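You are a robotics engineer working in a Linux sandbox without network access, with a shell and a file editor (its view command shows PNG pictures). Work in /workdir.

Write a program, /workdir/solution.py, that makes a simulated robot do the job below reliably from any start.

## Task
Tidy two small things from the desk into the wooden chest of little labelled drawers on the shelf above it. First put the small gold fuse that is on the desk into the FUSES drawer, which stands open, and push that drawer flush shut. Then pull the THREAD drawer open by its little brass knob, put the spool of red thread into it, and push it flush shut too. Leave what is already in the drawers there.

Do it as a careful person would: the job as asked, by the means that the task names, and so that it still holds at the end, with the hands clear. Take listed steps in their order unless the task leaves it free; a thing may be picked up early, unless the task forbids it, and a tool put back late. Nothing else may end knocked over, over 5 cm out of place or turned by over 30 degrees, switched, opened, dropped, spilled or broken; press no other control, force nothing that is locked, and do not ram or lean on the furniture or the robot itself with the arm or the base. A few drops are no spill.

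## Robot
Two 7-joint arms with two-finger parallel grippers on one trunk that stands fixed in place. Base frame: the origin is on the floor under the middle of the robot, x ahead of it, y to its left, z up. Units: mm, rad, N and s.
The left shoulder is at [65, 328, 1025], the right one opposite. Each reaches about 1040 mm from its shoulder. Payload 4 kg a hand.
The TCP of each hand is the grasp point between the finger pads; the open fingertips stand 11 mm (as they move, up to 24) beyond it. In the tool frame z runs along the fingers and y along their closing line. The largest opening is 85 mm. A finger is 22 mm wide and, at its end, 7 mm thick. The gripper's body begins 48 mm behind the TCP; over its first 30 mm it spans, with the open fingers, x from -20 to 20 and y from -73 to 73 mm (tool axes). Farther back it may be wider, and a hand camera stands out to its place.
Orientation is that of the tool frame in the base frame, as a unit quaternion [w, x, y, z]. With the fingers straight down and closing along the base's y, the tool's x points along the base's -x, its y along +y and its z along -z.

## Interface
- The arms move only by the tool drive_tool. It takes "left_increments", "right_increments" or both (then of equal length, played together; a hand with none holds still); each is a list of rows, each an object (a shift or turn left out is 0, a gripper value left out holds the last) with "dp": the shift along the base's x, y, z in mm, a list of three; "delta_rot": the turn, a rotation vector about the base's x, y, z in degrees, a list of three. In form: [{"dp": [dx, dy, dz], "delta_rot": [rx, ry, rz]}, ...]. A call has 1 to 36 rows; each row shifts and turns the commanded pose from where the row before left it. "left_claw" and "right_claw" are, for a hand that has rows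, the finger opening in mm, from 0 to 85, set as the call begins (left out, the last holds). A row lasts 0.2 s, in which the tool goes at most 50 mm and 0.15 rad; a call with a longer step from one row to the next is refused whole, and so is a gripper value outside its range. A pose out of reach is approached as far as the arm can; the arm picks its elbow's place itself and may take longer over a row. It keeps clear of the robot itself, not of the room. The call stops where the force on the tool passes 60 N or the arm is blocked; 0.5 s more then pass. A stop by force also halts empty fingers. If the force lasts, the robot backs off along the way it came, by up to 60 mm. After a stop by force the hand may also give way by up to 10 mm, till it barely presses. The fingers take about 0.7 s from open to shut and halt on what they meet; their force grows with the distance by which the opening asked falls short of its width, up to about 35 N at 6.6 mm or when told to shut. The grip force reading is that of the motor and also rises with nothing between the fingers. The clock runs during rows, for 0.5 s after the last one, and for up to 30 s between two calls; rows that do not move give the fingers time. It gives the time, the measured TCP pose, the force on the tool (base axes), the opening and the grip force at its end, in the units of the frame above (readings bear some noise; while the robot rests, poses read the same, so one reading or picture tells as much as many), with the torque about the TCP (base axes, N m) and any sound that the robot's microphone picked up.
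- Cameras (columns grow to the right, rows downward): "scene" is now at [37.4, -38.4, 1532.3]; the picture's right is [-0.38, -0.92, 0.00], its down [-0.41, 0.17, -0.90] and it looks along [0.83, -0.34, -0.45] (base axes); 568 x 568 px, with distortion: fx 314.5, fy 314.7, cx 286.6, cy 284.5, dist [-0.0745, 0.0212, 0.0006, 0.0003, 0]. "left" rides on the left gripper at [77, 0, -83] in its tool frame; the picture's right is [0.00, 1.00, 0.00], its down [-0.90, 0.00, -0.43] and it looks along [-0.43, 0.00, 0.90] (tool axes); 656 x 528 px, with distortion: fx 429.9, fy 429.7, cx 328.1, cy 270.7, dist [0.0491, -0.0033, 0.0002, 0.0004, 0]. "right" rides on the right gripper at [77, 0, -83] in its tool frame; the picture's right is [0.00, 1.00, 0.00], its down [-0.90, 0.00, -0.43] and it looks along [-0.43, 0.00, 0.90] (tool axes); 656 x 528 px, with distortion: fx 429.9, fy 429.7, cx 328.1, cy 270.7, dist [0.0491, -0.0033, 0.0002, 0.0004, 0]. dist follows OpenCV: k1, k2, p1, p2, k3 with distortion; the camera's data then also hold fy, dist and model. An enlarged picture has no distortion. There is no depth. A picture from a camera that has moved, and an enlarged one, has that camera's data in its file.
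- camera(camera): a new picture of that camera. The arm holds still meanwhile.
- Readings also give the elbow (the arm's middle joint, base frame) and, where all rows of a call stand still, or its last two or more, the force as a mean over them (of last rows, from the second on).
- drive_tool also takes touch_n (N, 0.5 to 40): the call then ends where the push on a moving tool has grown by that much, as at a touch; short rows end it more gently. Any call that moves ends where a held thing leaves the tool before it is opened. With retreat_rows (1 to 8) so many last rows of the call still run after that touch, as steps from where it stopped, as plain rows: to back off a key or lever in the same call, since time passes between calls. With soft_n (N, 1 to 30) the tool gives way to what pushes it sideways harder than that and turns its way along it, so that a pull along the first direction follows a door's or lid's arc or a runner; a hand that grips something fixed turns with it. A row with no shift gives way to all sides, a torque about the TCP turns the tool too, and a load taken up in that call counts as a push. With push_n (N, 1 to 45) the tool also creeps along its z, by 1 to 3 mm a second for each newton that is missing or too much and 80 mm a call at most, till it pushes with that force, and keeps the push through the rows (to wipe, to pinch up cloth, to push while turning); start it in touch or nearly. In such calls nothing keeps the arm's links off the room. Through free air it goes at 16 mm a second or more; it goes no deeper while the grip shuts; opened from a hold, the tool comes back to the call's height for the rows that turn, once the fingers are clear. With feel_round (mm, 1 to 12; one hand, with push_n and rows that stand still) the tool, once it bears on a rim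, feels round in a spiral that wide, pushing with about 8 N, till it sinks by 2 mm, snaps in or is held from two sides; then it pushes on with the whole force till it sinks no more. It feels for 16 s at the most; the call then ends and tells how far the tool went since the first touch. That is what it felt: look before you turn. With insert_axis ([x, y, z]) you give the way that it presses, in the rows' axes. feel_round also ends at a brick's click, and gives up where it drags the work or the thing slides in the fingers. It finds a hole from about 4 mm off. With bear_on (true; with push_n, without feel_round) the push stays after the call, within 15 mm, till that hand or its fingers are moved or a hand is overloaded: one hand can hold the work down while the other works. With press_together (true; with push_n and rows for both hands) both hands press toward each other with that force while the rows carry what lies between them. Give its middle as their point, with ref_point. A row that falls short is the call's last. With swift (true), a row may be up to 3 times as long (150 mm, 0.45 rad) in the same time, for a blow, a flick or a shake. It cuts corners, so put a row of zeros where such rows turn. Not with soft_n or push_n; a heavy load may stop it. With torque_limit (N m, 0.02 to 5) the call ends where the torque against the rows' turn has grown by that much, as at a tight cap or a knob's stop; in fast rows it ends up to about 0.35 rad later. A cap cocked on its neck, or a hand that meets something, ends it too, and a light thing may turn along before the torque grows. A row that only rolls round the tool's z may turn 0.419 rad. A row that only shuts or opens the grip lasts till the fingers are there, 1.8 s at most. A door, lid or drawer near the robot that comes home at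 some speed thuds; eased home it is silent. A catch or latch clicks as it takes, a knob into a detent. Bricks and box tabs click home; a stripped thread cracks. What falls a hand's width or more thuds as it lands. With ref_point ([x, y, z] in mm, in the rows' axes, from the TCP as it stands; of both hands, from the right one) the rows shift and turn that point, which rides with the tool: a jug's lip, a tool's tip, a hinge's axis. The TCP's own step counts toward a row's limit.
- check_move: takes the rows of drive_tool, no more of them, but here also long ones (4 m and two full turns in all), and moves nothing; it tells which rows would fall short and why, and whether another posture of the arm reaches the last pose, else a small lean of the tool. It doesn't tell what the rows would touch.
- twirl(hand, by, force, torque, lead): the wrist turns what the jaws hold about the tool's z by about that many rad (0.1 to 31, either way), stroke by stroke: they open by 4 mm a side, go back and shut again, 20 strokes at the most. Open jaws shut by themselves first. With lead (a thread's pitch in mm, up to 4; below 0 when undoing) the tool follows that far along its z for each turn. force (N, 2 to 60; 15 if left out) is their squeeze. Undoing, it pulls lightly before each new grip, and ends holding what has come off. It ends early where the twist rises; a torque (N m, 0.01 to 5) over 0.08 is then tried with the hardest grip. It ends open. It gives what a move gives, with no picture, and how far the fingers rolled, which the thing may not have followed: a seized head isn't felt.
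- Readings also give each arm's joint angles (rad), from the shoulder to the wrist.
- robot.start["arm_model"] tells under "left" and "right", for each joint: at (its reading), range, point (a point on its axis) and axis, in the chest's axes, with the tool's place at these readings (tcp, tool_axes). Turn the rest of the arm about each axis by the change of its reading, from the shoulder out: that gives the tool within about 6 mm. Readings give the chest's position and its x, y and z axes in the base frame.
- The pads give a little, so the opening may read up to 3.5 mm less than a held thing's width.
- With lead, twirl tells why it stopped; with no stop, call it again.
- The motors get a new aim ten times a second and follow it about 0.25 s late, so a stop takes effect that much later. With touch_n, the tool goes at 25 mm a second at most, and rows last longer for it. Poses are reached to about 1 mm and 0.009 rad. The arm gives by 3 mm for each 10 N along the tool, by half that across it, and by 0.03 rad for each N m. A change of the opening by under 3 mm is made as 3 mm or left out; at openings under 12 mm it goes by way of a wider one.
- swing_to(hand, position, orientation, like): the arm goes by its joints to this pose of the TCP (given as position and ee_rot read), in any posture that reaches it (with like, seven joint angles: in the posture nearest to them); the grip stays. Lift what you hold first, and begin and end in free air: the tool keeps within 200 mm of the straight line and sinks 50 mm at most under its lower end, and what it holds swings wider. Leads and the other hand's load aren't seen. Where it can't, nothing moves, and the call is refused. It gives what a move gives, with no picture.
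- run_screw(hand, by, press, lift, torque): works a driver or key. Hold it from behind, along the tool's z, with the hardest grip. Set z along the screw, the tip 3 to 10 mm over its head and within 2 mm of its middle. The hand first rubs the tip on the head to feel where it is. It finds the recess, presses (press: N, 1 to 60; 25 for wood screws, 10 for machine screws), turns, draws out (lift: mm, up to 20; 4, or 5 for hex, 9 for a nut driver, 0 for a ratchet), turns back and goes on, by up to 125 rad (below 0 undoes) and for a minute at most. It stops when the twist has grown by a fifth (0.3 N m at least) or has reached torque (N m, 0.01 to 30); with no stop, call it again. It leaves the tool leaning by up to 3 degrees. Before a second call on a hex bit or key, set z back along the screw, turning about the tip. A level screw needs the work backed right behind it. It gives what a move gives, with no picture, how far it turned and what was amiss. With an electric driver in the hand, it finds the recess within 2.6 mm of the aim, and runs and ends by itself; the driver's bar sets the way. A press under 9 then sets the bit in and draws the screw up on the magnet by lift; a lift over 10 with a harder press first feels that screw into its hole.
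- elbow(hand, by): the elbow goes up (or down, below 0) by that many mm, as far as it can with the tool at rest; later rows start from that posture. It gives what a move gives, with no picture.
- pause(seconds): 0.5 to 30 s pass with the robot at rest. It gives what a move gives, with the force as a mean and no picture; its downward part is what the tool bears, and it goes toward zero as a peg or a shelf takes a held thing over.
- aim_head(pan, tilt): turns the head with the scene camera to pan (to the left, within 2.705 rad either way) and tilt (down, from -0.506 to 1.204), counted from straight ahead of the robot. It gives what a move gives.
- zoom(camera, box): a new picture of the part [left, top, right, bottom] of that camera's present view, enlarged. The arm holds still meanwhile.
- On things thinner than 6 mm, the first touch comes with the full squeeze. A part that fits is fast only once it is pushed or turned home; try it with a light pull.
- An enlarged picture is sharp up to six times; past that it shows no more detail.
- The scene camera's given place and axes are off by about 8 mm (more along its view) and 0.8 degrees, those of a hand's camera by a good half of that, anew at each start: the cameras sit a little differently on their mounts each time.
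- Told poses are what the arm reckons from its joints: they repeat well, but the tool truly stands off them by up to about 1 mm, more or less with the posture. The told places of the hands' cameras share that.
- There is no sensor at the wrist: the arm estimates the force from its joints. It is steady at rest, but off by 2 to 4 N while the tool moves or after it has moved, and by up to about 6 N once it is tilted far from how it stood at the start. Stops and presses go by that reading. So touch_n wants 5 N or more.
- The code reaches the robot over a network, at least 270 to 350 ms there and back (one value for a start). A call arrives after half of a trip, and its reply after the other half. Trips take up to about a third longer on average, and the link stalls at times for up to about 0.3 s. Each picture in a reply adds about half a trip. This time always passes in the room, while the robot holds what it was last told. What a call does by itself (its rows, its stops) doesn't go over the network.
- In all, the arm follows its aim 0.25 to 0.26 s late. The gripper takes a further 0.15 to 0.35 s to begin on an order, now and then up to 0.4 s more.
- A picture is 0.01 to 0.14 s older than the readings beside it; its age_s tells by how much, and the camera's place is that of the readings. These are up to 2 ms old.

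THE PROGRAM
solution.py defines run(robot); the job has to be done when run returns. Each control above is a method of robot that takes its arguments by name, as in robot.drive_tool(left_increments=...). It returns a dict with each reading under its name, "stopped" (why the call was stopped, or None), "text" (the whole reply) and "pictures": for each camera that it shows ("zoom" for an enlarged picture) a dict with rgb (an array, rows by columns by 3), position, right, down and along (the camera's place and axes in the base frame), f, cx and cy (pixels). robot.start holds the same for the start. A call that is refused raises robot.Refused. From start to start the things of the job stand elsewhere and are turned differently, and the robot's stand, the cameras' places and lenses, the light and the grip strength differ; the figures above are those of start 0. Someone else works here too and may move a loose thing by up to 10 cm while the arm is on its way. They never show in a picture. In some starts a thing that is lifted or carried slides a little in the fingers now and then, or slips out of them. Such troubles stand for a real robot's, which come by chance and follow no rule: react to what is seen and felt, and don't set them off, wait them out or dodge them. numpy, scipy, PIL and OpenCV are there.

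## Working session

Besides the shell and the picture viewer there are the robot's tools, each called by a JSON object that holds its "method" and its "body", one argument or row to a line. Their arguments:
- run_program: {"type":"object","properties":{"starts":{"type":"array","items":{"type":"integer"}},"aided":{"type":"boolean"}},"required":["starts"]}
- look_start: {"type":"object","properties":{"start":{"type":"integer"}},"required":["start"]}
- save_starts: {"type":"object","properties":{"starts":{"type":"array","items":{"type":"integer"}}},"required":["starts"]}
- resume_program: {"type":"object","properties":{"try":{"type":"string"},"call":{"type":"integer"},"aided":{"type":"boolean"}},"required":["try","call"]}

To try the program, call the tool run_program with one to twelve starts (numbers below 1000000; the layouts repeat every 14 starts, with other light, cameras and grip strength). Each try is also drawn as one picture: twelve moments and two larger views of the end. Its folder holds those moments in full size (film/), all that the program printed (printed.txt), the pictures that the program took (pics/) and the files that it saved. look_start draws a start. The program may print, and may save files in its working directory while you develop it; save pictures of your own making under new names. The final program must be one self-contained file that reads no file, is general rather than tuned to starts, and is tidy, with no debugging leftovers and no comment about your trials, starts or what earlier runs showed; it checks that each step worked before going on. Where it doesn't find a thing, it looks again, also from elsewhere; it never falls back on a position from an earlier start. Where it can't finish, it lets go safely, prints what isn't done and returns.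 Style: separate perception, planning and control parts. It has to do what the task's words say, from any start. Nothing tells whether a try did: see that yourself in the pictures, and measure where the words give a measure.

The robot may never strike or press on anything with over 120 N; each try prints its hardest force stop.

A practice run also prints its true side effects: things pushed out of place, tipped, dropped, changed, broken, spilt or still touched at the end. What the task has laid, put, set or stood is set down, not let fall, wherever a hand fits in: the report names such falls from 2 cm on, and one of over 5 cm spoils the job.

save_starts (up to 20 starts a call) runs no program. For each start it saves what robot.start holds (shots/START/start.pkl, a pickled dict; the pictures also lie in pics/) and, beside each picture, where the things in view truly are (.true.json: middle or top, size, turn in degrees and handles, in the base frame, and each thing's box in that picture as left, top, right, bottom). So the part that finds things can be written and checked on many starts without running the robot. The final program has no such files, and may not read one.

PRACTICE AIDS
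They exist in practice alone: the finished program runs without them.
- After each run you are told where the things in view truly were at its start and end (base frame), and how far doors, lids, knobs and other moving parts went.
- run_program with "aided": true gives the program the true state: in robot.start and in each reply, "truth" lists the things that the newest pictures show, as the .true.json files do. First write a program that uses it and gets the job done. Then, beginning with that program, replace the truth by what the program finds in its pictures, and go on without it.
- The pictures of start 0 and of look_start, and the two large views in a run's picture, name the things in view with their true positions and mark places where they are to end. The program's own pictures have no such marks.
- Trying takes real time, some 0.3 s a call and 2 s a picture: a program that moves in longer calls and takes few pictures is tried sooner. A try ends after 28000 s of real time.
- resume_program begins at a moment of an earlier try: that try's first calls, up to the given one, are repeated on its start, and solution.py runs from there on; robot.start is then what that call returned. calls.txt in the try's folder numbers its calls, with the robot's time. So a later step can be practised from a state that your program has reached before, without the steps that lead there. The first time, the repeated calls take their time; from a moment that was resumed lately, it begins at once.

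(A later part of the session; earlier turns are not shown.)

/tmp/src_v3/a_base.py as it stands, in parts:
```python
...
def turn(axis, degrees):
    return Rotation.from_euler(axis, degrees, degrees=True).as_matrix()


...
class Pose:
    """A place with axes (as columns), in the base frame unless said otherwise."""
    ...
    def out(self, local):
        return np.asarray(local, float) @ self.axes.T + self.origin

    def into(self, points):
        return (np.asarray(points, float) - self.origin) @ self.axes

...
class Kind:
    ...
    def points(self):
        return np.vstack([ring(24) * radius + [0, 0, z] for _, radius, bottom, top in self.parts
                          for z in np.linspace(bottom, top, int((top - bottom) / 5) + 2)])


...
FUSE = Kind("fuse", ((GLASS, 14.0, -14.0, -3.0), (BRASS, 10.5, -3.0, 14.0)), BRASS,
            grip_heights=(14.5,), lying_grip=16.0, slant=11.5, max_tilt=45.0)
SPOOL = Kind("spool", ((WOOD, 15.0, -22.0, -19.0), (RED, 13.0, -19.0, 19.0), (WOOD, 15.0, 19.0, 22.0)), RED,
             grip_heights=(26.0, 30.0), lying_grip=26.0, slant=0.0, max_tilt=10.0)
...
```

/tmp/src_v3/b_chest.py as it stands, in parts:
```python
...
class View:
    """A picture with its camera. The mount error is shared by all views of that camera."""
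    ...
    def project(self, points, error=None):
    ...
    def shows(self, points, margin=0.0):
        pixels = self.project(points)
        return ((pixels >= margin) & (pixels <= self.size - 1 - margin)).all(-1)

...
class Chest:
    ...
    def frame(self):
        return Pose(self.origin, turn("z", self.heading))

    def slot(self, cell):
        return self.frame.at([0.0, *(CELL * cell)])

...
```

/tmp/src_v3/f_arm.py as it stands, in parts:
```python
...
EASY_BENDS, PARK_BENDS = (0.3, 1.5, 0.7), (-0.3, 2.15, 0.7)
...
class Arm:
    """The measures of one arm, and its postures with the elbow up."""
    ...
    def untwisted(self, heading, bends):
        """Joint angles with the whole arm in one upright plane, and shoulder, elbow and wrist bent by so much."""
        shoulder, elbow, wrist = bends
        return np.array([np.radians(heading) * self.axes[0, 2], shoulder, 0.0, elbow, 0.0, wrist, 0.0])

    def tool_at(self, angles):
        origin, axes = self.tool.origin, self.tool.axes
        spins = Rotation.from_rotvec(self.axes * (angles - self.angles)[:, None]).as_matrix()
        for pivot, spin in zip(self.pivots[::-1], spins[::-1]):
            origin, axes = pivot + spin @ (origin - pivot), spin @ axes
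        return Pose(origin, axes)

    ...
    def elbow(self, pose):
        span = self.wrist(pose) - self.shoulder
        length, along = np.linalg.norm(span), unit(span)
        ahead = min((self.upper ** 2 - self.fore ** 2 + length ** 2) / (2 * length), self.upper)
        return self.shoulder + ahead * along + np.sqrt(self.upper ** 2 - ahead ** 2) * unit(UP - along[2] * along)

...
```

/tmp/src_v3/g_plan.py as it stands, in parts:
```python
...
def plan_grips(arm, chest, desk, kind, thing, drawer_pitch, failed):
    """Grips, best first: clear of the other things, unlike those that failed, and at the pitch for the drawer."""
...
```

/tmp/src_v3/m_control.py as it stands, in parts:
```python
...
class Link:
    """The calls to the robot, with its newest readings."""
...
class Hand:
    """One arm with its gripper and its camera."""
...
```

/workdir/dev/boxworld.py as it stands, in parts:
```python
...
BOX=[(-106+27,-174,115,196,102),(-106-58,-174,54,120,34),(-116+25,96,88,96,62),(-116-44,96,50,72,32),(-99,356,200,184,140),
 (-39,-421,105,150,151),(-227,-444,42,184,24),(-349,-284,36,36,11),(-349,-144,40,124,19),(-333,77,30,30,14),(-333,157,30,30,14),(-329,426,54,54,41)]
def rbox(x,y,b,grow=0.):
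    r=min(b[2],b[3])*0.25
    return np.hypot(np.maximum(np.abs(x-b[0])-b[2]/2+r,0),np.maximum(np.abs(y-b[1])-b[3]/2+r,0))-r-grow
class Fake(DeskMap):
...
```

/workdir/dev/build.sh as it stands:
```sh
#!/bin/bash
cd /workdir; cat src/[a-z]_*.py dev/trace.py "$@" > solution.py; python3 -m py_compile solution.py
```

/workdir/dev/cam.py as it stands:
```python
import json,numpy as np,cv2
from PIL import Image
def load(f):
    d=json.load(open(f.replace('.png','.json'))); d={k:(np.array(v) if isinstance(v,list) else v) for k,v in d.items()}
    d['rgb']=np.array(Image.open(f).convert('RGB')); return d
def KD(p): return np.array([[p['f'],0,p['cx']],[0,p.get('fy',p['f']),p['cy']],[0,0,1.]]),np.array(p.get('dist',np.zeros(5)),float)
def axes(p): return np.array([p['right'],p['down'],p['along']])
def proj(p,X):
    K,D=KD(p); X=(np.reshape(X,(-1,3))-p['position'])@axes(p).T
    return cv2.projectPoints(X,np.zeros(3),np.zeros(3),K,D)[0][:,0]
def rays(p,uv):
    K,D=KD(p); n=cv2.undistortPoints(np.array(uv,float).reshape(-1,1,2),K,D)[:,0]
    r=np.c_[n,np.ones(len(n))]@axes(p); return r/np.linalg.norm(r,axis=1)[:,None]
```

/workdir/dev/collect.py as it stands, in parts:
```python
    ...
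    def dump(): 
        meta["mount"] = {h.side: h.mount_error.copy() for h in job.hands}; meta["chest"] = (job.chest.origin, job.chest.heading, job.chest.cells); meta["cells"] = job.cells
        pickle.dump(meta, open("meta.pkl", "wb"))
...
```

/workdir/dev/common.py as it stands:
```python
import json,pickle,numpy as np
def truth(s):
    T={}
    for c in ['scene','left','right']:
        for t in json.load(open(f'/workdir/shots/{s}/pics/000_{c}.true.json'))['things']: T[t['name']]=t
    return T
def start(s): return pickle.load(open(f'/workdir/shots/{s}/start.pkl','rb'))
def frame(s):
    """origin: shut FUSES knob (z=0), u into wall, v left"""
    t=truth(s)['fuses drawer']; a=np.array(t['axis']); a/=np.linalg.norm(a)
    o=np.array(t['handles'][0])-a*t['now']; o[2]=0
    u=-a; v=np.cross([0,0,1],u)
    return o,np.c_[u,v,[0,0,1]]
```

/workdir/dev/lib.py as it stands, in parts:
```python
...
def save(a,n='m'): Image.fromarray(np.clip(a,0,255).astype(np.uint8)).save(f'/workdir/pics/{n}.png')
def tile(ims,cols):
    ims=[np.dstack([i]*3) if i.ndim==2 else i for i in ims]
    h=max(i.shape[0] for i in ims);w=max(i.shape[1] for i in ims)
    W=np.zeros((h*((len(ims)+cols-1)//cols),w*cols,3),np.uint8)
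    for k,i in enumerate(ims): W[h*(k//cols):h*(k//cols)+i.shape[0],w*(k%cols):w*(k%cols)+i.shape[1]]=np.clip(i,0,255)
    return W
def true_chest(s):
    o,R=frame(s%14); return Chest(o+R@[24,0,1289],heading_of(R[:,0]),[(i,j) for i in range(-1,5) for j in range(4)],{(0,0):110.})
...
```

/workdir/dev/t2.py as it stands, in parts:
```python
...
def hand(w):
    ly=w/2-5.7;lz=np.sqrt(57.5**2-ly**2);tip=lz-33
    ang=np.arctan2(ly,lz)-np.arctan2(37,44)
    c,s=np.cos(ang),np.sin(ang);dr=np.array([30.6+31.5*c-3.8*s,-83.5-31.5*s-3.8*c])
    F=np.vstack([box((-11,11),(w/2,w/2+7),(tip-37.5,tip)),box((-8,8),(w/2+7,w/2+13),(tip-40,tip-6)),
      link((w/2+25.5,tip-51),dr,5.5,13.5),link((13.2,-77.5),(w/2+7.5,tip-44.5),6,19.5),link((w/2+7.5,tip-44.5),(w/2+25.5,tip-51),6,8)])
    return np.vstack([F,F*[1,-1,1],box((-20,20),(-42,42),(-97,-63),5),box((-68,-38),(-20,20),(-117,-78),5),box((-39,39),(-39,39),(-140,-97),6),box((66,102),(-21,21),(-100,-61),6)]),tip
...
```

{"method": "run_program", "body": {
  "starts": [137,122,200,201]
}}

```text
start 137: the program ran to its end; ended at 741 s after 259 calls; force stops 0; side effects: none; picture: runs/033_start137/film.png
truly, at the start (base frame, mm): plug fuse middle [686.0, 132.0, 774.0], turned 57.0 degrees; fuses drawer middle [894.0, -156.0, 1261.0], slid to 110.0 (shut 0.0, open 115.0); thread drawer middle [1004.0, -261.0, 1261.0], slid to 0.0 (shut 0.0, open 115.0); thread spool middle [672.0, -106.0, 782.0], turned -4.0 degrees; reading glasses middle [580.0, -300.0, 769.0], turned -90.0 degrees; pill cup middle [600.0, 270.0, 780.0], turned -90.0 degrees; plant mister trigger middle [743.0, 464.0, 964.0], turned to -0.0 degrees (shut 0.0, open 24.0); brooch middle [580.0, -440.0, 766.0], turned -90.0 degrees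; plant mister middle [712.0, 476.0, 908.0], turned 70.0 degrees
truly, at the end (base frame, mm): plug fuse middle [921.0, -27.0, 773.0], turned -74.0 degrees; fuses drawer middle [894.0, -156.0, 1261.0], slid to 110.0 (shut 0.0, open 115.0); thread drawer middle [1004.0, -261.0, 1261.0], slid to 0.0 (shut 0.0, open 115.0); thread spool middle [672.0, -106.0, 782.0], turned -4.0 degrees; brooch middle [580.0, -440.0, 766.0], turned -90.0 degrees; plant mister middle [712.0, 476.0, 908.0], turned 70.0 degrees; plant mister trigger middle [743.0, 464.0, 964.0], turned to -0.0 degrees (shut 0.0, open 24.0); rechargeable battery middle [580.0, -663.0, 766.0], turned -90.0 degrees; rechargeable battery middle [580.0, -708.0, 766.0], turned -90.0 degrees; reading glasses middle [580.0, -300.0, 769.0], turned -90.0 degrees
truly, parts that move: fuses drawer slides from 0 (shut) to 115 (open) mm: 110 at the start, 110 to 110 on the way, 110 at the end; thread drawer slides from 0 (shut) to 115 (open) mm: 0 at the start, 0 to 0 on the way, 0 at the end; plant mister trigger turns from 0 (shut) to 24 (open) degrees: -0 at the start, -0 to -0 on the way, -0 at the end; magnets drawer slides from 0 (shut) to 115 (open) mm: 0 at the start, 0 to 0 on the way, 0 at the end; chalk drawer slides from 0 (shut) to 115 (open) mm: 0 at the start, 0 to 0 on the way, 0 at the end; beads drawer slides from 0 (shut) to 115 (open) mm: 0 at the start, 0 to 0 on the way, 0 at the end; dice drawer slides from 0 (shut) to 115 (open) mm: 0 at the start, 0 to 0 on the way, 0 at the end; rings drawer slides from 0 (shut) to 115 (open) mm: 0 at the start, 0 to 0 on the way, 0 at the end
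Trying again: the fuse slipped from the fingers.
Starting the step anew: the fuse is out of reach.
Stopped: the fuse is out of reach. Not done: put the fuse into the FUSES drawer; push the FUSES drawer shut; pull the THREAD drawer open and put the spool into it; push the THREAD drawer shut.

start 122: the program ran to its end; ended at 394 s after 141 calls; force stops 0; side effects: none; picture: runs/033_start122/film.png
truly, at the start (base frame, mm): plug fuse middle [671.0, 37.0, 774.0], turned -146.0 degrees; fuses drawer middle [894.0, -56.0, 1261.0], slid to 110.0 (shut 0.0, open 115.0); thread drawer middle [1004.0, -161.0, 1261.0], slid to 0.0 (shut 0.0, open 115.0); thread spool middle [657.0, -95.0, 782.0], turned 131.0 degrees; pill cup middle [600.0, 370.0, 780.0], turned -90.0 degrees; brooch middle [580.0, -340.0, 766.0], turned -90.0 degrees; reading glasses middle [580.0, -200.0, 769.0], turned -90.0 degrees
truly, at the end (base frame, mm): plug fuse middle [976.0, -41.0, 1253.0], turned -122.0 degrees; fuses drawer middle [1004.0, -56.0, 1261.0], slid to -0.0 (shut 0.0, open 115.0); thread drawer middle [1004.0, -161.0, 1261.0], slid to -0.0 (shut 0.0, open 115.0); thread spool middle [983.0, -178.0, 1261.0], turned 159.0 degrees; rechargeable battery middle [580.0, -563.0, 766.0], turned -90.0 degrees; rechargeable battery middle [580.0, -608.0, 766.0], turned -90.0 degrees; plant mister middle [712.0, 576.0, 908.0], turned 70.0 degrees; plant mister trigger middle [743.0, 564.0, 964.0], turned to -0.0 degrees (shut 0.0, open 24.0); rechargeable battery middle [580.0, -653.0, 766.0], turned -90.0 degrees; pill cup middle [600.0, 370.0, 780.0], turned -90.0 degrees; brooch middle [580.0, -340.0, 766.0], turned -90.0 degrees
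truly, parts that move: fuses drawer slides from 0 (shut) to 115 (open) mm: 110 at the start, -0 to 110.1 on the way, -0 at the end; thread drawer slides from 0 (shut) to 115 (open) mm: 0 at the start, 0 to 109.9 on the way, -0 at the end; plant mister trigger turns from 0 (shut) to 24 (open) degrees: -0 at the start, -0 to -0 on the way, -0 at the end; magnets drawer slides from 0 (shut) to 115 (open) mm: 0 at the start, 0 to 0 on the way, 0 at the end; chalk drawer slides from 0 (shut) to 115 (open) mm: 0 at the start, 0 to 0 on the way, 0 at the end; rings drawer slides from 0 (shut) to 115 (open) mm: 0 at the start, 0 to 0 on the way, 0 at the end; spares drawer slides from 0 (shut) to 115 (open) mm: 0 at the start, 0 to 0 on the way, 0 at the end; beads drawer slides from 0 (shut) to 115 (open) mm: 0 at the start, 0 to 0 on the way, 0 at the end
The fuse and the spool are in their drawers, and both drawers are shut.

start 200: the program ran to its end; ended at 380 s after 142 calls; force stops 0; side effects: none; picture: runs/033_start200/film.png
truly, at the start (base frame, mm): plug fuse middle [575.0, 494.0, 774.0], turned 111.0 degrees; fuses drawer middle [894.0, 244.0, 1261.0], slid to 110.0 (shut 0.0, open 115.0); thread drawer middle [1004.0, 139.0, 1261.0], slid to 0.0 (shut 0.0, open 115.0); thread spool middle [672.0, 289.0, 782.0], turned 169.0 degrees; rechargeable battery middle [580.0, -353.0, 766.0], turned -90.0 degrees; rechargeable battery middle [580.0, -308.0, 766.0], turned -90.0 degrees; rechargeable battery middle [580.0, -263.0, 766.0], turned -90.0 degrees; right hearing aid middle [596.0, 321.0, 765.0], turned -90.0 degrees; left hearing aid middle [596.0, 401.0, 765.0], turned -90.0 degrees; shopping list middle [580.0, -480.0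, 761.0], its own corners [[506.0, -436.0, 760.0], [515.0, -536.0, 761.0], [654.0, -524.0, 760.0], [645.0, -424.0, 760.0]], 100% lying open
truly, at the end (base frame, mm): plug fuse middle [987.0, 246.0, 1253.0], turned 130.0 degrees; fuses drawer middle [1004.0, 244.0, 1261.0], slid to -0.0 (shut 0.0, open 115.0); thread drawer middle [1004.0, 139.0, 1261.0], slid to -0.0 (shut 0.0, open 115.0); thread spool middle [982.0, 119.0, 1261.0], turned 148.0 degrees; paid stamp middle [560.0, -620.0, 794.0], turned -90.0 degrees; shopping list middle [580.0, -480.0, 761.0], its own corners [[506.0, -436.0, 760.0], [515.0, -536.0, 761.0], [654.0, -524.0, 760.0], [645.0, -424.0, 760.0]], 100% lying open; left hearing aid middle [596.0, 401.0, 765.0], turned -90.0 degrees; rechargeable battery middle [580.0, -353.0, 766.0], turned -90.0 degrees; pill cup middle [600.0, 670.0, 780.0], turned -90.0 degrees; rechargeable battery middle [580.0, -308.0, 766.0], turned -90.0 degrees; receipt pad middle [580.0, -730.0, 764.0], turned -90.0 degrees; right hearing aid middle [596.0, 321.0, 765.0], turned -90.0 degrees
truly, parts that move: fuses drawer slides from 0 (shut) to 115 (open) mm: 110 at the start, -0 to 110 on the way, -0 at the end; thread drawer slides from 0 (shut) to 115 (open) mm: 0 at the start, 0 to 108.7 on the way, -0 at the end; chalk drawer slides from 0 (shut) to 115 (open) mm: 0 at the start, 0 to 0 on the way, 0 at the end; magnets drawer slides from 0 (shut) to 115 (open) mm: 0 at the start, 0 to 0 on the way, 0 at the end; spares drawer slides from 0 (shut) to 115 (open) mm: 0 at the start, 0 to 0 on the way, 0 at the end; rings drawer slides from 0 (shut) to 115 (open) mm: 0 at the start, 0 to 0 on the way, 0 at the end; dice drawer slides from 0 (shut) to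 115 (open) mm: 0 at the start, 0 to 0 on the way, 0 at the end; beads drawer slides from 0 (shut) to 115 (open) mm: 0 at the start, 0 to 0 on the way, 0 at the end
The fuse and the spool are in their drawers, and both drawers are shut.

start 201: the program ran to its end; ended at 487 s after 171 calls; force stops 0; side effects: none; picture: runs/033_start201/film.png
truly, at the start (base frame, mm): plug fuse middle [692.0, -412.0, 774.0], turned -87.0 degrees; fuses drawer middle [805.0, -530.0, 1261.0], slid to 110.0 (shut 0.0, open 115.0); thread spool middle [618.0, -332.0, 782.0], turned 88.0 degrees; reading glasses middle [481.0, -410.0, 769.0], turned -135.0 degrees; brooch middle [382.0, -509.0, 766.0], turned -135.0 degrees
truly, at the end (base frame, mm): fuses drawer middle [882.0, -608.0, 1261.0], slid to -0.0 (shut 0.0, open 115.0); thread drawer middle [808.0, -682.0, 1261.0], slid to -0.0 (shut 0.0, open 115.0); brooch middle [382.0, -509.0, 766.0], turned -135.0 degrees; Monday evening lid middle [409.0, -653.0, 784.0], turned to -0.0 degrees (shut 0.0, open 125.0); Tuesday evening lid middle [391.0, -671.0, 784.0], turned to -0.0 degrees (shut 0.0, open 125.0); Wednesday evening lid middle [373.0, -689.0, 784.0], turned to -0.0 degrees (shut 0.0, open 125.0); Thursday evening lid middle [354.0, -708.0, 784.0], turned to -0.0 degrees (shut 0.0, open 125.0); ultrasonic cleaner clean key middle [553.0, -590.0, 793.0], slid to -0.0 (shut 0.0, open 4.0); reading glasses middle [481.0, -410.0, 769.0], turned -135.0 degrees; Friday evening lid middle [336.0, -726.0, 784.0], turned to -0.0 degrees (shut 0.0, open 125.0); evening pill box middle [355.0, -709.0, 771.0], turned -135.0 degrees; rechargeable battery middle [224.0, -667.0, 766.0], turned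 -135.0 degrees; Saturday evening lid middle [318.0, -745.0, 784.0], turned to -0.0 degrees (shut 0.0, open 125.0); ultrasonic cleaner lid middle [649.0, -621.0, 862.0], turned to -0.0 degrees (shut 0.0, open 105.0); Sunday evening lid middle [299.0, -763.0, 784.0], turned to -0.0 degrees (shut 0.0, open 125.0); rechargeable battery middle [193.0, -698.0, 766.0], turned -135.0 degrees
truly, parts that move: fuses drawer slides from 0 (shut) to 115 (open) mm: 110 at the start, -0 to 110 on the way, -0 at the end; Monday evening lid turns from 0 (shut) to 125 (open) degrees: -0 at the start, -0 to -0 on the way, -0 at the end; Tuesday evening lid turns from 0 (shut) to 125 (open) degrees: -0 at the start, -0 to -0 on the way, -0 at the end; Wednesday evening lid turns from 0 (shut) to 125 (open) degrees: -0 at the start, -0 to -0 on the way, -0 at the end; Thursday evening lid turns from 0 (shut) to 125 (open) degrees: -0 at the start, -0 to -0 on the way, -0 at the end; ultrasonic cleaner clean key slides from 0 (shut) to 4 (open) mm: -0 at the start, -0 to -0 on the way, -0 at the end; Friday evening lid turns from 0 (shut) to 125 (open) degrees: -0 at the start, -0 to -0 on the way, -0 at the end; Saturday evening lid turns from 0 (shut) to 125 (open) degrees: -0 at the start, -0 to -0 on the way, -0 at the end
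The fuse and the spool are in their drawers, and both drawers are shut.
```

View /workdir/runs/033_start137/film.png

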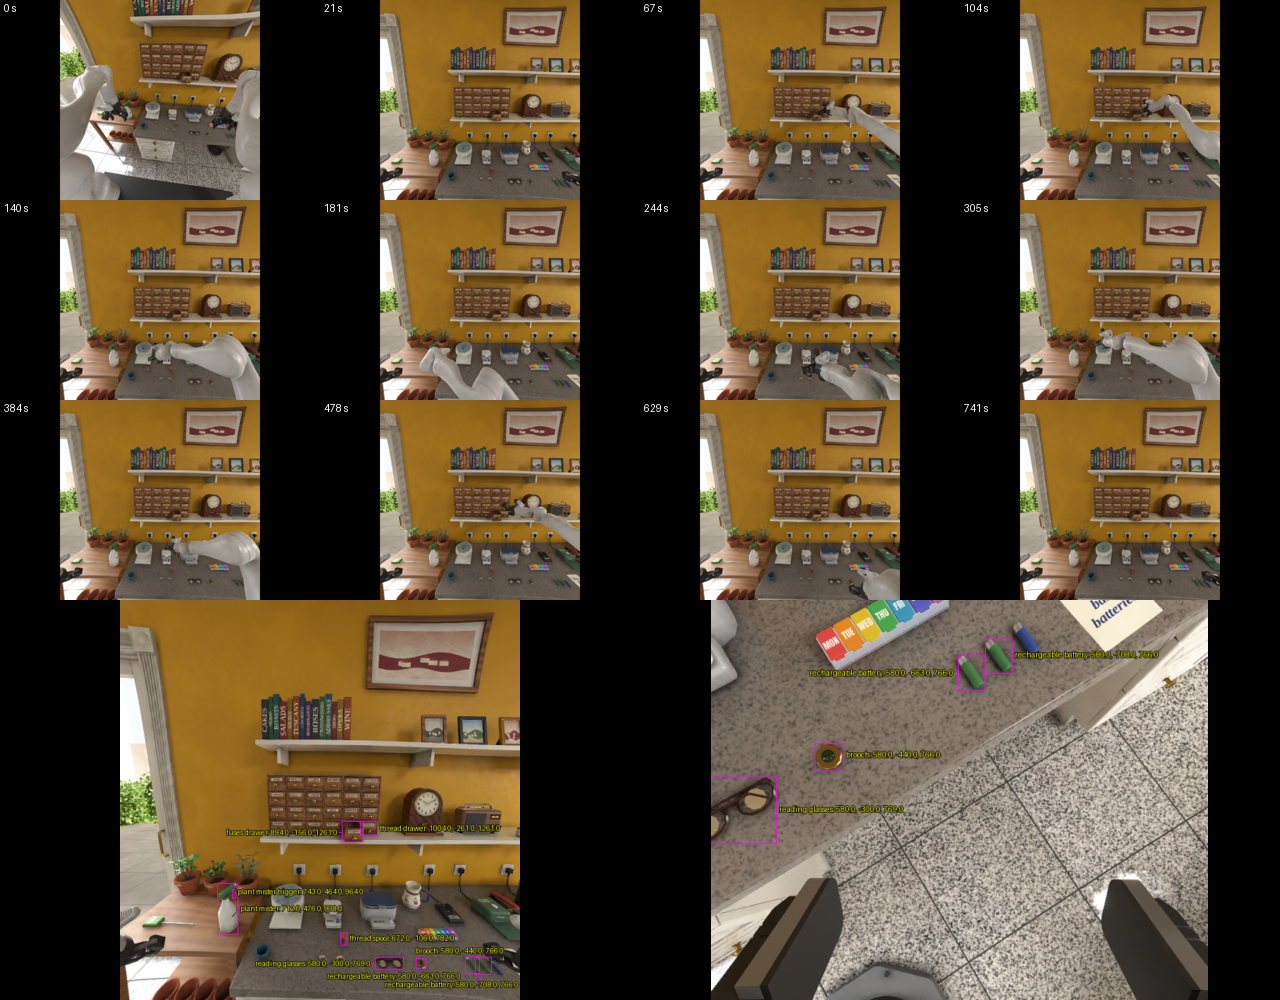

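```bash
cd /workdir/runs/033_start137; ls pics | grep png | tr '\n' ' '; sed -n 36,75p calls.txt | cut -c1-200
```

```text
000_left.png 000_right.png 000_scene.png 006_scene.png 008_scene.png 009_zoom.png 012_right.png 016_right.png 019_right.png 024_right.png 027_right.png 032_right.png 035_right.png 039_right.png 042_right.png 050_right.png 053_right.png 055_right.png 059_right.png 062_right.png 065_right.png 069_right.png 073_right.png 077_right.png 083_right.png 094_right.png 096_right.png 100_right.png 102_right.png 105_right.png 107_right.png 109_right.png 111_right.png 114_right.png 116_right.png 119_right.png 121_right.png 125_right.png 128_right.png 130_right.png 132_right.png 134_right.png 137_right.png 139_right.png 141_right.png 145_right.png 147_right.png 149_right.png 151_right.png 154_right.png 156_right.png 158_right.png 160_right.png 162_right.png 165_right.png 167_right.png 169_right.png 171_right.png 173_right.png 176_right.png 179_right.png 182_right.png 187_right.png 189_right.png 191_right.png 194_right.png 196_right.png 199_right.png 201_right.png 205_right.png 208_right.png 211_right.png 213_right.png 216_right.png 218_right.png 220_right.png 222_right.png 224_right.png 226_right.png 230_right.png 232_right.png 234_right.png 236_right.png 238_right.png 241_right.png 244_right.png 247_right.png 249_right.png 251_right.png 253_right.png 255_right.png 257_right.png 259_right.png 262_right.png 264_right.png 267_right.png 269_right.png 272_right.png 274_right.png 277_right.png 279_right.png 281_right.png 283_right.png 285_right.png 288_right.png 290_right.png 292_right.png 294_right.png 297_right.png 300_right.png 36 114.0 s swing_to
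37 115.0 s swing_to
38 115.3 s camera
39 120.4 s swing_to
40 120.7 s camera
41 125.0 s swing_to
42 125.3 s camera
43 132.5 s swing_to
44 136.6 s swing_to
45 136.9 s camera
46 140.2 s swing_to
47 140.4 s camera
48 147.9 s swing_to
49 148.2 s camera
50 157.7 s swing_to
51 160.4 s swing_to
52 160.8 s camera
53 163.7 s swing_to
54 171.3 s swing_to
55 171.6 s camera
56 176.3 s swing_to
57 181.4 s swing_to
58 181.6 s camera
59 188.7 s swing_to
60 188.9 s check_move
61 190.8 s drive_tool
62 197.1 s drive_tool
63 197.4 s camera
64 198.7 s drive_tool
65 201.8 s drive_tool
66 203.6 s drive_tool
67 206.5 s drive_tool
68 207.8 s pause
69 209.8 s drive_tool
70 211.6 s drive_tool
71 219.6 s swing_to
72 219.9 s camera
73 224.1 s swing_to
74 224.4 s camera
75 231.6 s swing_to
```

```bash
cd /workdir/dev; cat > t34.py <<'EOF'
from lib import *
P='/workdir/runs/033_start137/pics/'; X=np.array([921.,-27,773]); ims=[]; L=[]
for f in sorted(glob.glob(P+'*_right.png')):
    n=int(f.split('/')[-1][:3]); v=View(load(f)); p=v.project(X)
    if n>=83 and v.shows(X,60): L.append((np.linalg.norm(v.told.origin-X),n,v,p))
L.sort(key=lambda l:l[0])
pick=[l for l in L if l[1] in (83,94)]+L[:8:2]
for d,n,v,p in pick:
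    im=v.rgb.copy(); cv2.circle(im,tuple(p.astype(int)),35,(0,255,255),1); cv2.putText(im,str(n),(5,30),0,1,(0,255,255),2); ims.append(cv2.resize(im,None,fx=.65,fy=.65,interpolation=cv2.INTER_AREA))
save(tile(ims,3))
EOF
python3 t34.py
```

```text
(no output)
```

View /workdir/pics/m.png

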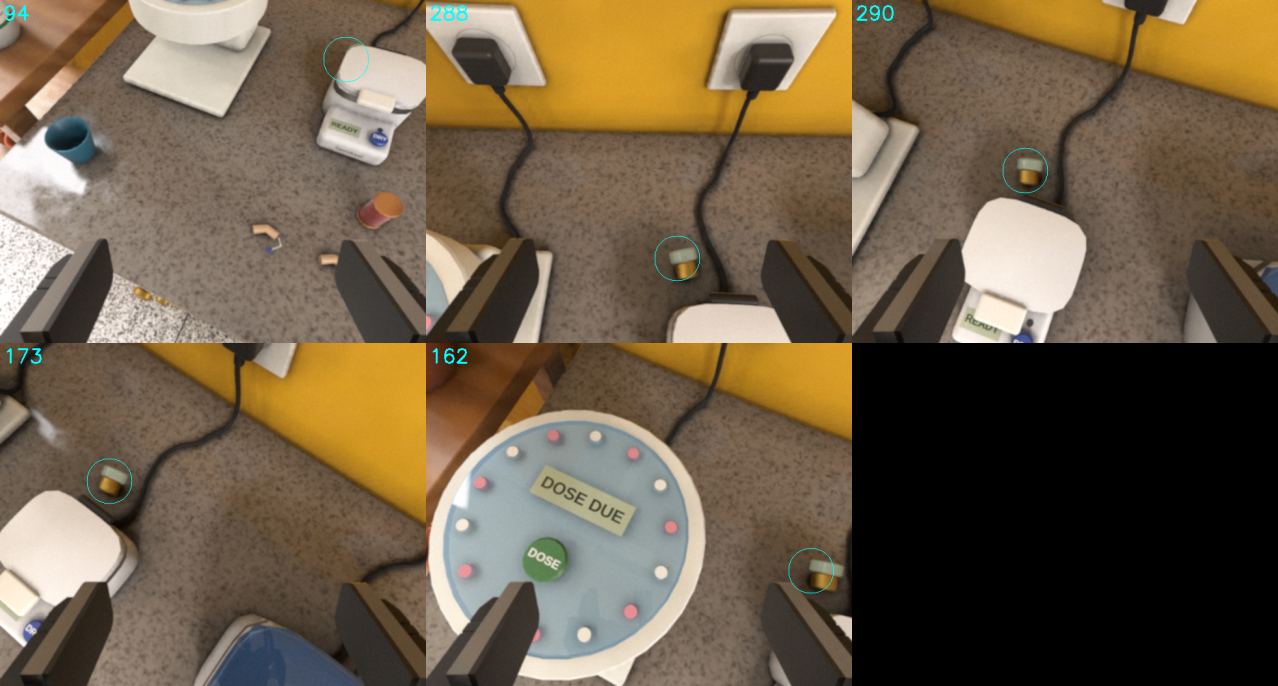

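```bash
cd /workdir/runs; for d in *_start*; do if [ -f $d/solution.py ] && grep -q "def put_away" $d/solution.py; then forced=$(grep -c "_SLIP\|_slip\|FORCED" $d/solution.py); echo "$d f$forced $(tr '\n' ' ' < $d/printed.txt | sed 's/The fuse and the spool are in their drawers, and both drawers are shut./OK/; s/Trying again: the//g; s/from the fingers//g' | cut -c1-110)"; fi; done | grep -v "^032" | grep -v "f0 OK $"; echo; for d in *_start*; do grep -lx "The fuse and the spool are in their drawers, and both drawers are shut." $d/printed.txt; done | wc -l; cat ../dev/slip.py ../dev/boxworld.py; cat ../dev/t23.py
```

```text
010_start14 f0 Not done: swing_to was refused: it found no way there; nothing moved 
010_start21 f0 
011_start17 f0 
011_start8 f0 the hand met something beside the fuse; looking again the hand met something beside the fuse; looking again th
012_start16 f0 
012_start8 f0 
012_start9 f0 
016_start37 f0  fuse slipped .  fuse slipped .  spool slipped .  spool slipped . OK 
016_start38 f0  fuse slipped . Stopped: the right hand fell 5 mm short. Not done: put the fuse into the FUSES drawer; push th
016_start40 f0  fuse slipped .  fuse slipped .  spool slipped .  spool slipped . OK 
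017_start38 f0  fuse slipped .  fuse slipped .  spool slipped .  spool slipped . OK 
017_start44 f0  fuse slipped .  fuse slipped . Stopped: the fuse was not found on the desk. Not done: put the fuse into the F
017_start50 f0  fuse slipped .  fuse slipped .  spool slipped .  spool slipped . OK 
018_start48 f0 Stopped: the fuse is no longer where it was. Not done: put the fuse into the FUSES drawer; push the FUSES draw
018_start49 f0  fuse is no longer where it was.  spool is no longer where it was. OK 
018_start55 f0  fuse is no longer where it was.  spool is no longer where it was. OK 
019_start48 f0 Stopped: the fuse is out of reach. Not done: put the fuse into the FUSES drawer; push the FUSES drawer shut; p
019_start53 f0 Stopped: the fuse is out of reach. Not done: put the fuse into the FUSES drawer; push the FUSES drawer shut; p
019_start64 f0 Stopped: the fuse is out of reach. Not done: put the fuse into the FUSES drawer; push the FUSES drawer shut; p
020_start53 f0 Stopped: the right hand fell 7 mm short. Not done: pull the THREAD drawer open and put the spool into it; push
020_start64 f0  fuse is no longer where it was. Stopped: the left hand fell 6 mm short. Not done: put the fuse into the FUSES
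021_start64 f0 REF [0.38, 0.2, 0.03, 1.82, -1.43, -0.09, 1.37] -> [0.3, -0.15, 0.0, 2.0, 0.0, 0.1, 0.0]  REF [0.38, 0.2, 0.03
023_start70 f0  fuse slipped .  fuse slipped .  spool slipped .  spool slipped . Starting the step anew: the hand does not re
023_start73 f0  fuse slipped . Starting the step anew: the fuse was not found on the desk. Stopped: the fuse was not found on
023_start75 f0  fuse slipped .  fuse slipped .  spool slipped .  spool slipped . OK 
023_start80 f0  fuse slipped .  fuse slipped .  spool slipped .  spool slipped . OK 
024_start70 f0  fuse slipped .  fuse slipped .  spool slipped .  spool slipped . OK 
024_start71 f0  fuse slipped .  fuse slipped . Starting the step anew: the fuse was not found on the desk. Stopped: the fuse 
024_start79 f0  fuse slipped .  fuse slipped .  spool slipped .  spool slipped . OK 
024_start82 f0  fuse slipped .  fuse is no longer where it was.  fuse is no longer where it was.  fuse slipped .  spool slipp
027_start112 f0  spool slipped .  hand met something on its way down to the spool.  hand met something on its way down to the 
030_start116 f0  fuse slipped .  spool slipped . OK 
030_start122 f0  fuse slipped .  spool slipped . OK 
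030_start126 f0  fuse slipped .  spool slipped . OK 
031_start137 f0 Starting the step anew: the right hand's camera did not make out the chest. Stopped: the right hand's camera d
033_start137 f0  fuse slipped . Starting the step anew: the fuse is out of reach. Stopped: the fuse is out of reach. Not done:

51
SLIPS = {"fuse": 2, "spool": 2}; RNG = []
def _rng(link):
    if not RNG: RNG.append(np.random.default_rng(int(link.start["pictures"]["scene"]["f"] * 1000) + SEED))
    return RNG[0]
SEED = 0
def _drop(self):
    h = self.hold; self.hold = None
    self.link.call("drive_tool", **{f"{self.side}_increments": [{}], f"{self.side}_claw": 42.0})
    self.link.call("drive_tool", **{f"{self.side}_increments": [{}], f"{self.side}_claw": 0.0})
    self.hold = h; LOG("## FAKE slip", h.kind.name, self.pose.origin)
    self.order("pause", seconds=0.5)
def _rise(self, pose, f=Hand.rise_to):
    if self.hold is not None and SLIPS[self.hold.kind.name] > 0 and self.pose.origin[2] < 900:
        SLIPS[self.hold.kind.name] -= 1; r = _rng(self.link); p = self.pose.shifted(45 * UP)
        self.drive([p], step=12.0)
        up = abs((p.axes @ self.hold.pose.axes)[2, 2]) > 0.7
        if up:
            q = Pose(p.origin, turn("z", r.uniform(-35, 35)) @ Rotation.from_rotvec(UP * 0 + np.radians(r.uniform(35, 45)) * unit(np.cross(UP, p.axes[:, 2]))).as_matrix() @ p.axes @ turn("z", r.uniform(-30, 30)))
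            self.drive([q], touch_n=9.0)
        _drop(self)
    f(self, pose)
Hand.rise_to = _rise
from lib import *
BOX=[(-106+27,-174,115,196,102),(-106-58,-174,54,120,34),(-116+25,96,88,96,62),(-116-44,96,50,72,32),(-99,356,200,184,140),
 (-39,-421,105,150,151),(-227,-444,42,184,24),(-349,-284,36,36,11),(-349,-144,40,124,19),(-333,77,30,30,14),(-333,157,30,30,14),(-329,426,54,54,41)]
def rbox(x,y,b,grow=0.):
    r=min(b[2],b[3])*0.25
    return np.hypot(np.maximum(np.abs(x-b[0])-b[2]/2+r,0),np.maximum(np.abs(y-b[1])-b[3]/2+r,0))-r-grow
class Fake(DeskMap):
    def __init__(self,chest,place):
        self.frame=Pose(np.r_[place[:2],760.],chest.frame.axes); o=chest.frame.into(self.frame.origin)
        x,y=np.meshgrid(self.XS[::2]+o[0],self.YS[::2]+o[1],indexing='ij')
        self.heights=np.max([(rbox(x,y,b,2.)<0)*(b[4]+6.) for b in BOX],0)
        x,y=np.meshgrid(self.XS+o[0],self.YS+o[1],indexing='ij')
        self.open_ground=(np.min([rbox(x,y,b,3.) for b in BOX],0)>0)&(x>-440)
        solid=np.arange(0.0,CLUTTER_HEIGHT+30.0,self.VOXEL)<self.heights[...,None]; solid[0,0,0]=True
        self.distances=self.VOXEL*(ndimage.distance_transform_edt(~solid)-ndimage.distance_transform_edt(solid,self.DEPTH_WEIGHTS))
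def cases(n,seed=0,lying=True):
    rng=np.random.default_rng(seed); k=0
    while k<n:
        s=k%14; kind=(FUSE,SPOOL)[(k//14)%2]; chest=true_chest(s); st=common.start(s); T=truth(s)
        cell=(0,0) if kind is FUSE else (-1,0); chest.openings={cell:110.}
        arm,idle=sorted((Arm(st,h) for h in('left','right')),key=lambda a:np.linalg.norm(a.shoulder-chest.slot(cell).origin))
        p=idle.tool_at(idle.untwisted(32*np.sign(idle.shoulder[1]),PARK_BENDS)); arm.idle_arm=np.linspace(p.origin,idle.elbow(p),10)
        a=chest.frame.into(T.get('plug fuse' if kind is FUSE else 'thread spool',T['plug fuse'])['centre'])[:2]; b=np.array([-195,cell[0]*105.])
        q=a+rng.uniform()**2*(b-a)+rng.normal(0,70,2)
        axes=turn('z',rng.uniform(0,360))@turn('y',90+kind.slant) if lying else np.eye(3)
        thing=Pose(np.r_[chest.frame.out([*q,0])[:2],760-(kind.points()@axes[2]).min()],axes)
        L=chest.frame.into(thing.out(kind.points()))
        gap=min(rbox(L[:,0],L[:,1],b).min() for b in BOX)
        if gap<0 or q[0]<-430 or q[0]>100: continue
        if gap>15 and rng.uniform()<0.6: continue
        k+=1; yield s,kind,chest,arm,thing,q,gap
from boxworld import *
import lib,time
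exec(sys.argv[2] if len(sys.argv)>2 else '',vars(lib))
res=[]; t=time.time()
for s,kind,chest,arm,thing,q,gap in cases(int(sys.argv[1])):
    desk=Fake(chest,thing.origin)
    g=next(plan_grips(arm,chest,desk,kind,thing,30.,[]),None)
    c=-99 if g is None else g.clearance
    res.append((c,g is not None and g.for_drawer,g is not None and g.hold.bite))
    if c<2 and len(sys.argv)<3: print(s,kind.name,q.round(),'gap',round(gap),'dist',round(np.linalg.norm((thing.origin-arm.shoulder)[:2])),'axis',round(wrap(heading_of(thing.axes[:,2])-arm.heading_to(thing.origin))),'clear',round(c))
res=np.array(res); print(sys.argv[2:],'ok %.2f ok0 %.2f direct %.2f smallbite %.2f t %.1f'%((res[:,0]>2).mean(),(res[:,0]>-2).mean(),((res[:,0]>2)*res[:,1]).mean(),((res[:,0]>2)*(res[:,2]<3)).mean(),(time.time()-t)/len(res)))
```

```bash
cd /workdir/dev; cat > t35.py <<'EOF'
from boxworld import *
import lib,time
def arms(s,chest,cell):
    st=common.start(s); A=sorted((Arm(st,h) for h in('left','right')),key=lambda a:np.linalg.norm(a.shoulder-chest.slot(cell).origin))
    for arm,idle in (A,A[::-1]):
        p=idle.tool_at(idle.untwisted(32*np.sign(idle.shoulder[1]),PARK_BENDS)); arm.idle_arm=np.linspace(p.origin,idle.elbow(p),10)
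    return A
def wide(n,seed=0,sig=130):
    rng=np.random.default_rng(seed); k=0
    while k<n:
        s=k%14; kind=(FUSE,SPOOL)[(k//14)%2]; chest=true_chest(s); T=truth(s)
        cell=(0,0) if kind is FUSE else (-1,0); chest.openings={cell:110.}
        a=chest.frame.into(T.get('plug fuse' if kind is FUSE else 'thread spool',T['plug fuse'])['centre'])[:2]
        d=rng.normal(0,sig,2); axes=turn('z',rng.uniform(0,360))@turn('y',90+kind.slant); last=None
        for t in np.linspace(0,1,120):
            q=a+t*d
            thing=Pose(np.r_[chest.frame.out([*q,0])[:2],760-(kind.points()@axes[2]).min()],axes)
            L=chest.frame.into(thing.out(kind.points())); gap=min(rbox(L[:,0],L[:,1],b).min() for b in BOX)
            if gap<0 and k%3==0: break
            if gap>=0: last=thing,q,gap
        if last is None or last[1][0]<-430 or last[1][0]>130: continue
        k+=1; yield (s,kind,chest,arms(s,chest,cell),*last)
if __name__=='__main__':
    chest=true_chest(137); A=arms(137,chest,(0,0))
    for h in (160,175,190):
        axes=turn('z',h)@turn('y',90+FUSE.slant); thing=Pose(np.array([921.,-27,773]),axes); desk=Fake(chest,thing.origin)
        print(h,[(lambda g:g and round(g.clearance,1))(next(plan_grips(a,chest,desk,FUSE,thing,30.,[]),None)) for a in A])
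    res=[]
    for s,kind,chest,A,thing,q,gap in wide(168):
        desk=Fake(chest,thing.origin)
        c=[(lambda g:-99 if g is None else g.clearance)(next(plan_grips(a,chest,desk,kind,thing,30.,[]),None)) for a in A]
        res.append(c+[gap,q[0]])
    res=np.array(res); pickle.dump(res,open('wide.pkl','wb'))
    print('own %.2f either %.2f'%((res[:,0]>-2).mean(),(res[:,:2].max(1)>-2).mean()))
    bad=res[res[:,:2].max(1)<=-2]; print(bad.round().astype(int).tolist())
EOF
time python3 t35.py
```

```text
Traceback (most recent call last):
  File "/workdir/dev/t35.py", line 24, in <module>
    chest=true_chest(137); A=arms(137,chest,(0,0))
                             ~~~~^^^^^^^^^^^^^^^^^
  File "/workdir/dev/t35.py", line 4, in arms
    st=common.start(s); A=sorted((Arm(st,h) for h in('left','right')),key=lambda a:np.linalg.norm(a.shoulder-chest.slot(cell).origin))
  File "/workdir/dev/common.py", line 7, in start
    def start(s): return pickle.load(open(f'/workdir/shots/{s}/start.pkl','rb'))
                                     ~~~~^^^^^^^^^^^^^^^^^^^^^^^^^^^^^^^^^^^^^^
FileNotFoundError: [Errno 2] No such file or directory: '/workdir/shots/137/start.pkl'

real	0m0.472s
user	0m0.609s
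sys	0m0.054s
```

```bash
cd /workdir/dev; sed -i 's/st=common.start(s); A=/st=common.start(s%14); A=/' t35.py; time python3 t35.py
```

```text
160 [None, None]
175 [np.float64(-11.3), None]
190 [np.float64(-11.3), None]
own 0.88 either 0.88
[[-8, -99, 1, -219], [-7, -9, 2, -140], [-99, -2, 31, -83], [-11, -99, 1, -152], [-7, -99, 68, -215], [-5, -99, 1, -135], [-99, -6, 0, -144], [-3, -99, 50, -13], [-99, -99, 0, -9], [-99, -99, 50, 45], [-8, -99, 0, -219], [-99, -99, 34, 30], [-3, -99, 0, -206], [-4, -99, 4, -334], [-10, -7, 9, -134], [-12, -12, 1, -144], [-8, -99, 0, -121], [-6, -99, 0, -219], [-99, -99, 72, -29], [-99, -99, 17, -12], [-4, -4, 1, -160]]
real	1m32.757s
user	1m27.965s
sys	0m4.622s
```

```bash
cd /workdir && cat > dev/watch.py <<'EOF'
def run(robot):
    link = Link(robot); hand = Hand(link, "right"); p = hand.pose
    print("tcp", p.origin, "z", p.axes[:, 2] * 10, "y", p.axes[:, 1] * 10, "op", hand.opening, robot.start["right_finger_force"])
    def show(r):
        for t in r.get("truth", []):
            if t["name"] == "plug fuse": print(r["time_s"], t["centre"], t.get("tilt"), r["right_opening"], r["right_position"][2])
    show(robot.camera(camera="right"))
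    r = robot.drive_tool(right_increments=[{"dp": [0, 0, 190 / 16]}] * 16)
    print(r["stopped"], [x for x in r["text"].split("\n") if "heard" in x]); show(r)
    for k in range(8): show(robot.camera(camera="scene"))
EOF
dev/build.sh dev/watch.py
```

```text
(no output)
```

{"method": "resume_program", "body": {
  "try": "033_start137",
  "call": 66,
  "aided": true
}}

```text
start 137: the program crashed; ended at 204 s after 1 calls; force stops 0; side effects: kept fuses is still touched; picture: runs/034_start137/film.png
truly, at the start (base frame, mm): plug fuse middle [686.0, 132.0, 774.0], turned 57.0 degrees; fuses drawer middle [894.0, -156.0, 1261.0], slid to 110.0 (shut 0.0, open 115.0); thread drawer middle [1004.0, -261.0, 1261.0], slid to 0.0 (shut 0.0, open 115.0); thread spool middle [672.0, -106.0, 782.0], turned -4.0 degrees; reading glasses middle [580.0, -300.0, 769.0], turned -90.0 degrees; pill cup middle [600.0, 270.0, 780.0], turned -90.0 degrees; plant mister trigger middle [743.0, 464.0, 964.0], turned to -0.0 degrees (shut 0.0, open 24.0); brooch middle [580.0, -440.0, 766.0], turned -90.0 degrees; plant mister middle [712.0, 476.0, 908.0], turned 70.0 degrees
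truly, at the end (base frame, mm): plug fuse middle [686.0, 132.0, 774.0], turned 56.0 degrees; fuses drawer middle [894.0, -156.0, 1261.0], slid to 110.0 (shut 0.0, open 115.0); thread drawer middle [1004.0, -261.0, 1261.0], slid to 0.0 (shut 0.0, open 115.0); thread spool middle [672.0, -106.0, 782.0], turned -4.0 degrees; left hearing aid middle [596.0, 1.0, 765.0], turned -90.0 degrees; desk left top drawer middle [684.0, 125.0, 630.0], slid to 0.0 (shut 0.0, open 368.0); pill cup middle [600.0, 270.0, 780.0], turned -90.0 degrees; dose key middle [810.0, 200.0, 903.0], slid to -0.0 (shut 0.0, open 4.0); pill dispenser middle [830.0, 200.0, 830.0], turned -90.0 degrees; right hearing aid middle [596.0, -79.0, 765.0], turned -90.0 degrees; hearing aid dryer dry key middle [763.0, -84.0, 791.0], slid to -0.0 (shut 0.0, open 4.0); hearing aid dryer middle [813.0, -60.0, 787.0], turned -90.0 degrees; hearing aid dryer lid middle [835.0, -60.0, 821.0], turned to -0.0 degrees (shut 0.0, open 105.0); desk left middle drawer middle [682.0, 125.0, 455.0], slid to 0.0 (shut 0.0, open 368.0); plant mister middle [712.0, 476.0, 908.0], turned 70.0 degrees; hearing aid dryer cord middle [1007.0, -73.0, 781.0]
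truly, parts that move: fuses drawer slides from 0 (shut) to 115 (open) mm: 110 at the start, 110 to 110 on the way, 110 at the end; thread drawer slides from 0 (shut) to 115 (open) mm: 0 at the start, 0 to 0 on the way, 0 at the end; plant mister trigger turns from 0 (shut) to 24 (open) degrees: -0 at the start, -0 to -0 on the way, -0 at the end; magnets drawer slides from 0 (shut) to 115 (open) mm: 0 at the start, 0 to 0 on the way, 0 at the end; chalk drawer slides from 0 (shut) to 115 (open) mm: 0 at the start, 0 to 0 on the way, 0 at the end; beads drawer slides from 0 (shut) to 115 (open) mm: 0 at the start, 0 to 0 on the way, 0 at the end; dice drawer slides from 0 (shut) to 115 (open) mm: 0 at the start, 0 to 0 on the way, 0 at the end; rings drawer slides from 0 (shut) to 115 (open) mm: 0 at the start, 0 to 0 on the way, 0 at the end
tcp [677.9 117.8 795.9] z [ 4.4  7.7 -4.6] y [ 8.7 -4.9  0. ] op 21.6 21.6
Traceback (most recent call last):
  File "solution.py", line 2025, in run
    show(robot.camera(camera="right"))
    ~~~~^^^^^^^^^^^^^^^^^^^^^^^^^^^^^^
  File "solution.py", line 2024, in show
    if t["name"] == "plug fuse": print(r["time_s"], t["centre"], t.get("tilt"), r["right_opening"], r["right_position"][2])
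                                       ~^^^^^^^^^^
KeyError: 'time_s'
```

```bash
cd /workdir && sed -i 's/r\["time_s"\], t\["centre"\], t.get("tilt"), r\["right_opening"\], r\["right_position"\]\[2\]/r.get("time_s"), t["centre"], t.get("tilt"), r.get("right_opening"), r.get("right_position")/; s/print(r\["stopped"\], /print(r["stopped"], r["time_s"], r["right_position"], /' dev/watch.py && dev/build.sh dev/watch.py
```

```text
(no output)
```

{"method": "resume_program", "body": {
  "try": "033_start137",
  "call": 66,
  "aided": true
}}

```text
start 137: the program ran to its end; ended at 212 s after 10 calls; force stops 0; side effects: kept fuses is still touched; picture: runs/035_start137/film.png
truly, at the start (base frame, mm): plug fuse middle [686.0, 132.0, 774.0], turned 57.0 degrees; fuses drawer middle [894.0, -156.0, 1261.0], slid to 110.0 (shut 0.0, open 115.0); thread drawer middle [1004.0, -261.0, 1261.0], slid to 0.0 (shut 0.0, open 115.0); thread spool middle [672.0, -106.0, 782.0], turned -4.0 degrees; reading glasses middle [580.0, -300.0, 769.0], turned -90.0 degrees; pill cup middle [600.0, 270.0, 780.0], turned -90.0 degrees; plant mister trigger middle [743.0, 464.0, 964.0], turned to -0.0 degrees (shut 0.0, open 24.0); brooch middle [580.0, -440.0, 766.0], turned -90.0 degrees; plant mister middle [712.0, 476.0, 908.0], turned 70.0 degrees
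truly, at the end (base frame, mm): plug fuse middle [686.0, 132.0, 965.0], turned 57.0 degrees; fuses drawer middle [894.0, -156.0, 1261.0], slid to 110.0 (shut 0.0, open 115.0); thread drawer middle [1004.0, -261.0, 1261.0], slid to 0.0 (shut 0.0, open 115.0); thread spool middle [672.0, -106.0, 782.0], turned -4.0 degrees; dose key middle [810.0, 200.0, 903.0], slid to -0.0 (shut 0.0, open 4.0); pill dispenser middle [830.0, 200.0, 830.0], turned -90.0 degrees; left hearing aid middle [596.0, 1.0, 765.0], turned -90.0 degrees; pill cup middle [600.0, 270.0, 780.0], turned -90.0 degrees; hearing aid dryer lid middle [835.0, -60.0, 821.0], turned to -0.0 degrees (shut 0.0, open 105.0); hearing aid dryer dry key middle [763.0, -84.0, 791.0], slid to -0.0 (shut 0.0, open 4.0); right hearing aid middle [596.0, -79.0, 765.0], turned -90.0 degrees; hearing aid dryer middle [813.0, -60.0, 787.0], turned -90.0 degrees; plant mister trigger middle [743.0, 464.0, 964.0], turned to -0.0 degrees (shut 0.0, open 24.0); desk left top drawer middle [684.0, 125.0, 630.0], slid to 0.0 (shut 0.0, open 368.0); plant mister middle [712.0, 476.0, 908.0], turned 70.0 degrees; pill dispenser plug middle [1088.0, 170.0, 890.0], turned -90.0 degrees
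truly, parts that move: fuses drawer slides from 0 (shut) to 115 (open) mm: 110 at the start, 110 to 110 on the way, 110 at the end; thread drawer slides from 0 (shut) to 115 (open) mm: 0 at the start, 0 to 0 on the way, 0 at the end; plant mister trigger turns from 0 (shut) to 24 (open) degrees: -0 at the start, -0 to -0 on the way, -0 at the end; desk left top drawer slides from 0 (shut) to 368 (open) mm: 0 at the start, 0 to 0 on the way, 0 at the end; dose key slides from 0 (shut) to 4 (open) mm: -0 at the start, -0 to -0 on the way, -0 at the end; hearing aid dryer dry key slides from 0 (shut) to 4 (open) mm: -0 at the start, -0 to -0 on the way, -0 at the end; hearing aid dryer lid turns from 0 (shut) to 105 (open) degrees: -0 at the start, -0 to -0 on the way, -0 at the end; desk left middle drawer slides from 0 (shut) to 368 (open) mm: 0 at the start, 0 to 0 on the way, 0 at the end
tcp [677.9 117.8 795.9] z [ 4.4  7.7 -4.6] y [ 8.7 -4.9  0. ] op 21.6 21.6
None [686.0, 132.0, 774.0] 0 None None
None 208.0 [678.5, 117.5, 986.3] []
208.0 [686.0, 132.0, 965.0] 0 21.6 [678.5, 117.5, 986.3]
None [686.0, 132.0, 965.0] 0 None None
None [686.0, 132.0, 965.0] 0 None None
None [686.0, 132.0, 964.0] 0 None None
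None [686.0, 132.0, 964.0] 0 None None
None [686.0, 132.0, 965.0] 0 None None
None [686.0, 132.0, 965.0] 0 None None
None [686.0, 132.0, 965.0] 0 None None
None [686.0, 132.0, 965.0] 0 None None
```

```bash
cd /workdir && cp dev/clean_v3.txt solution.py
```

```text
(no output)
```

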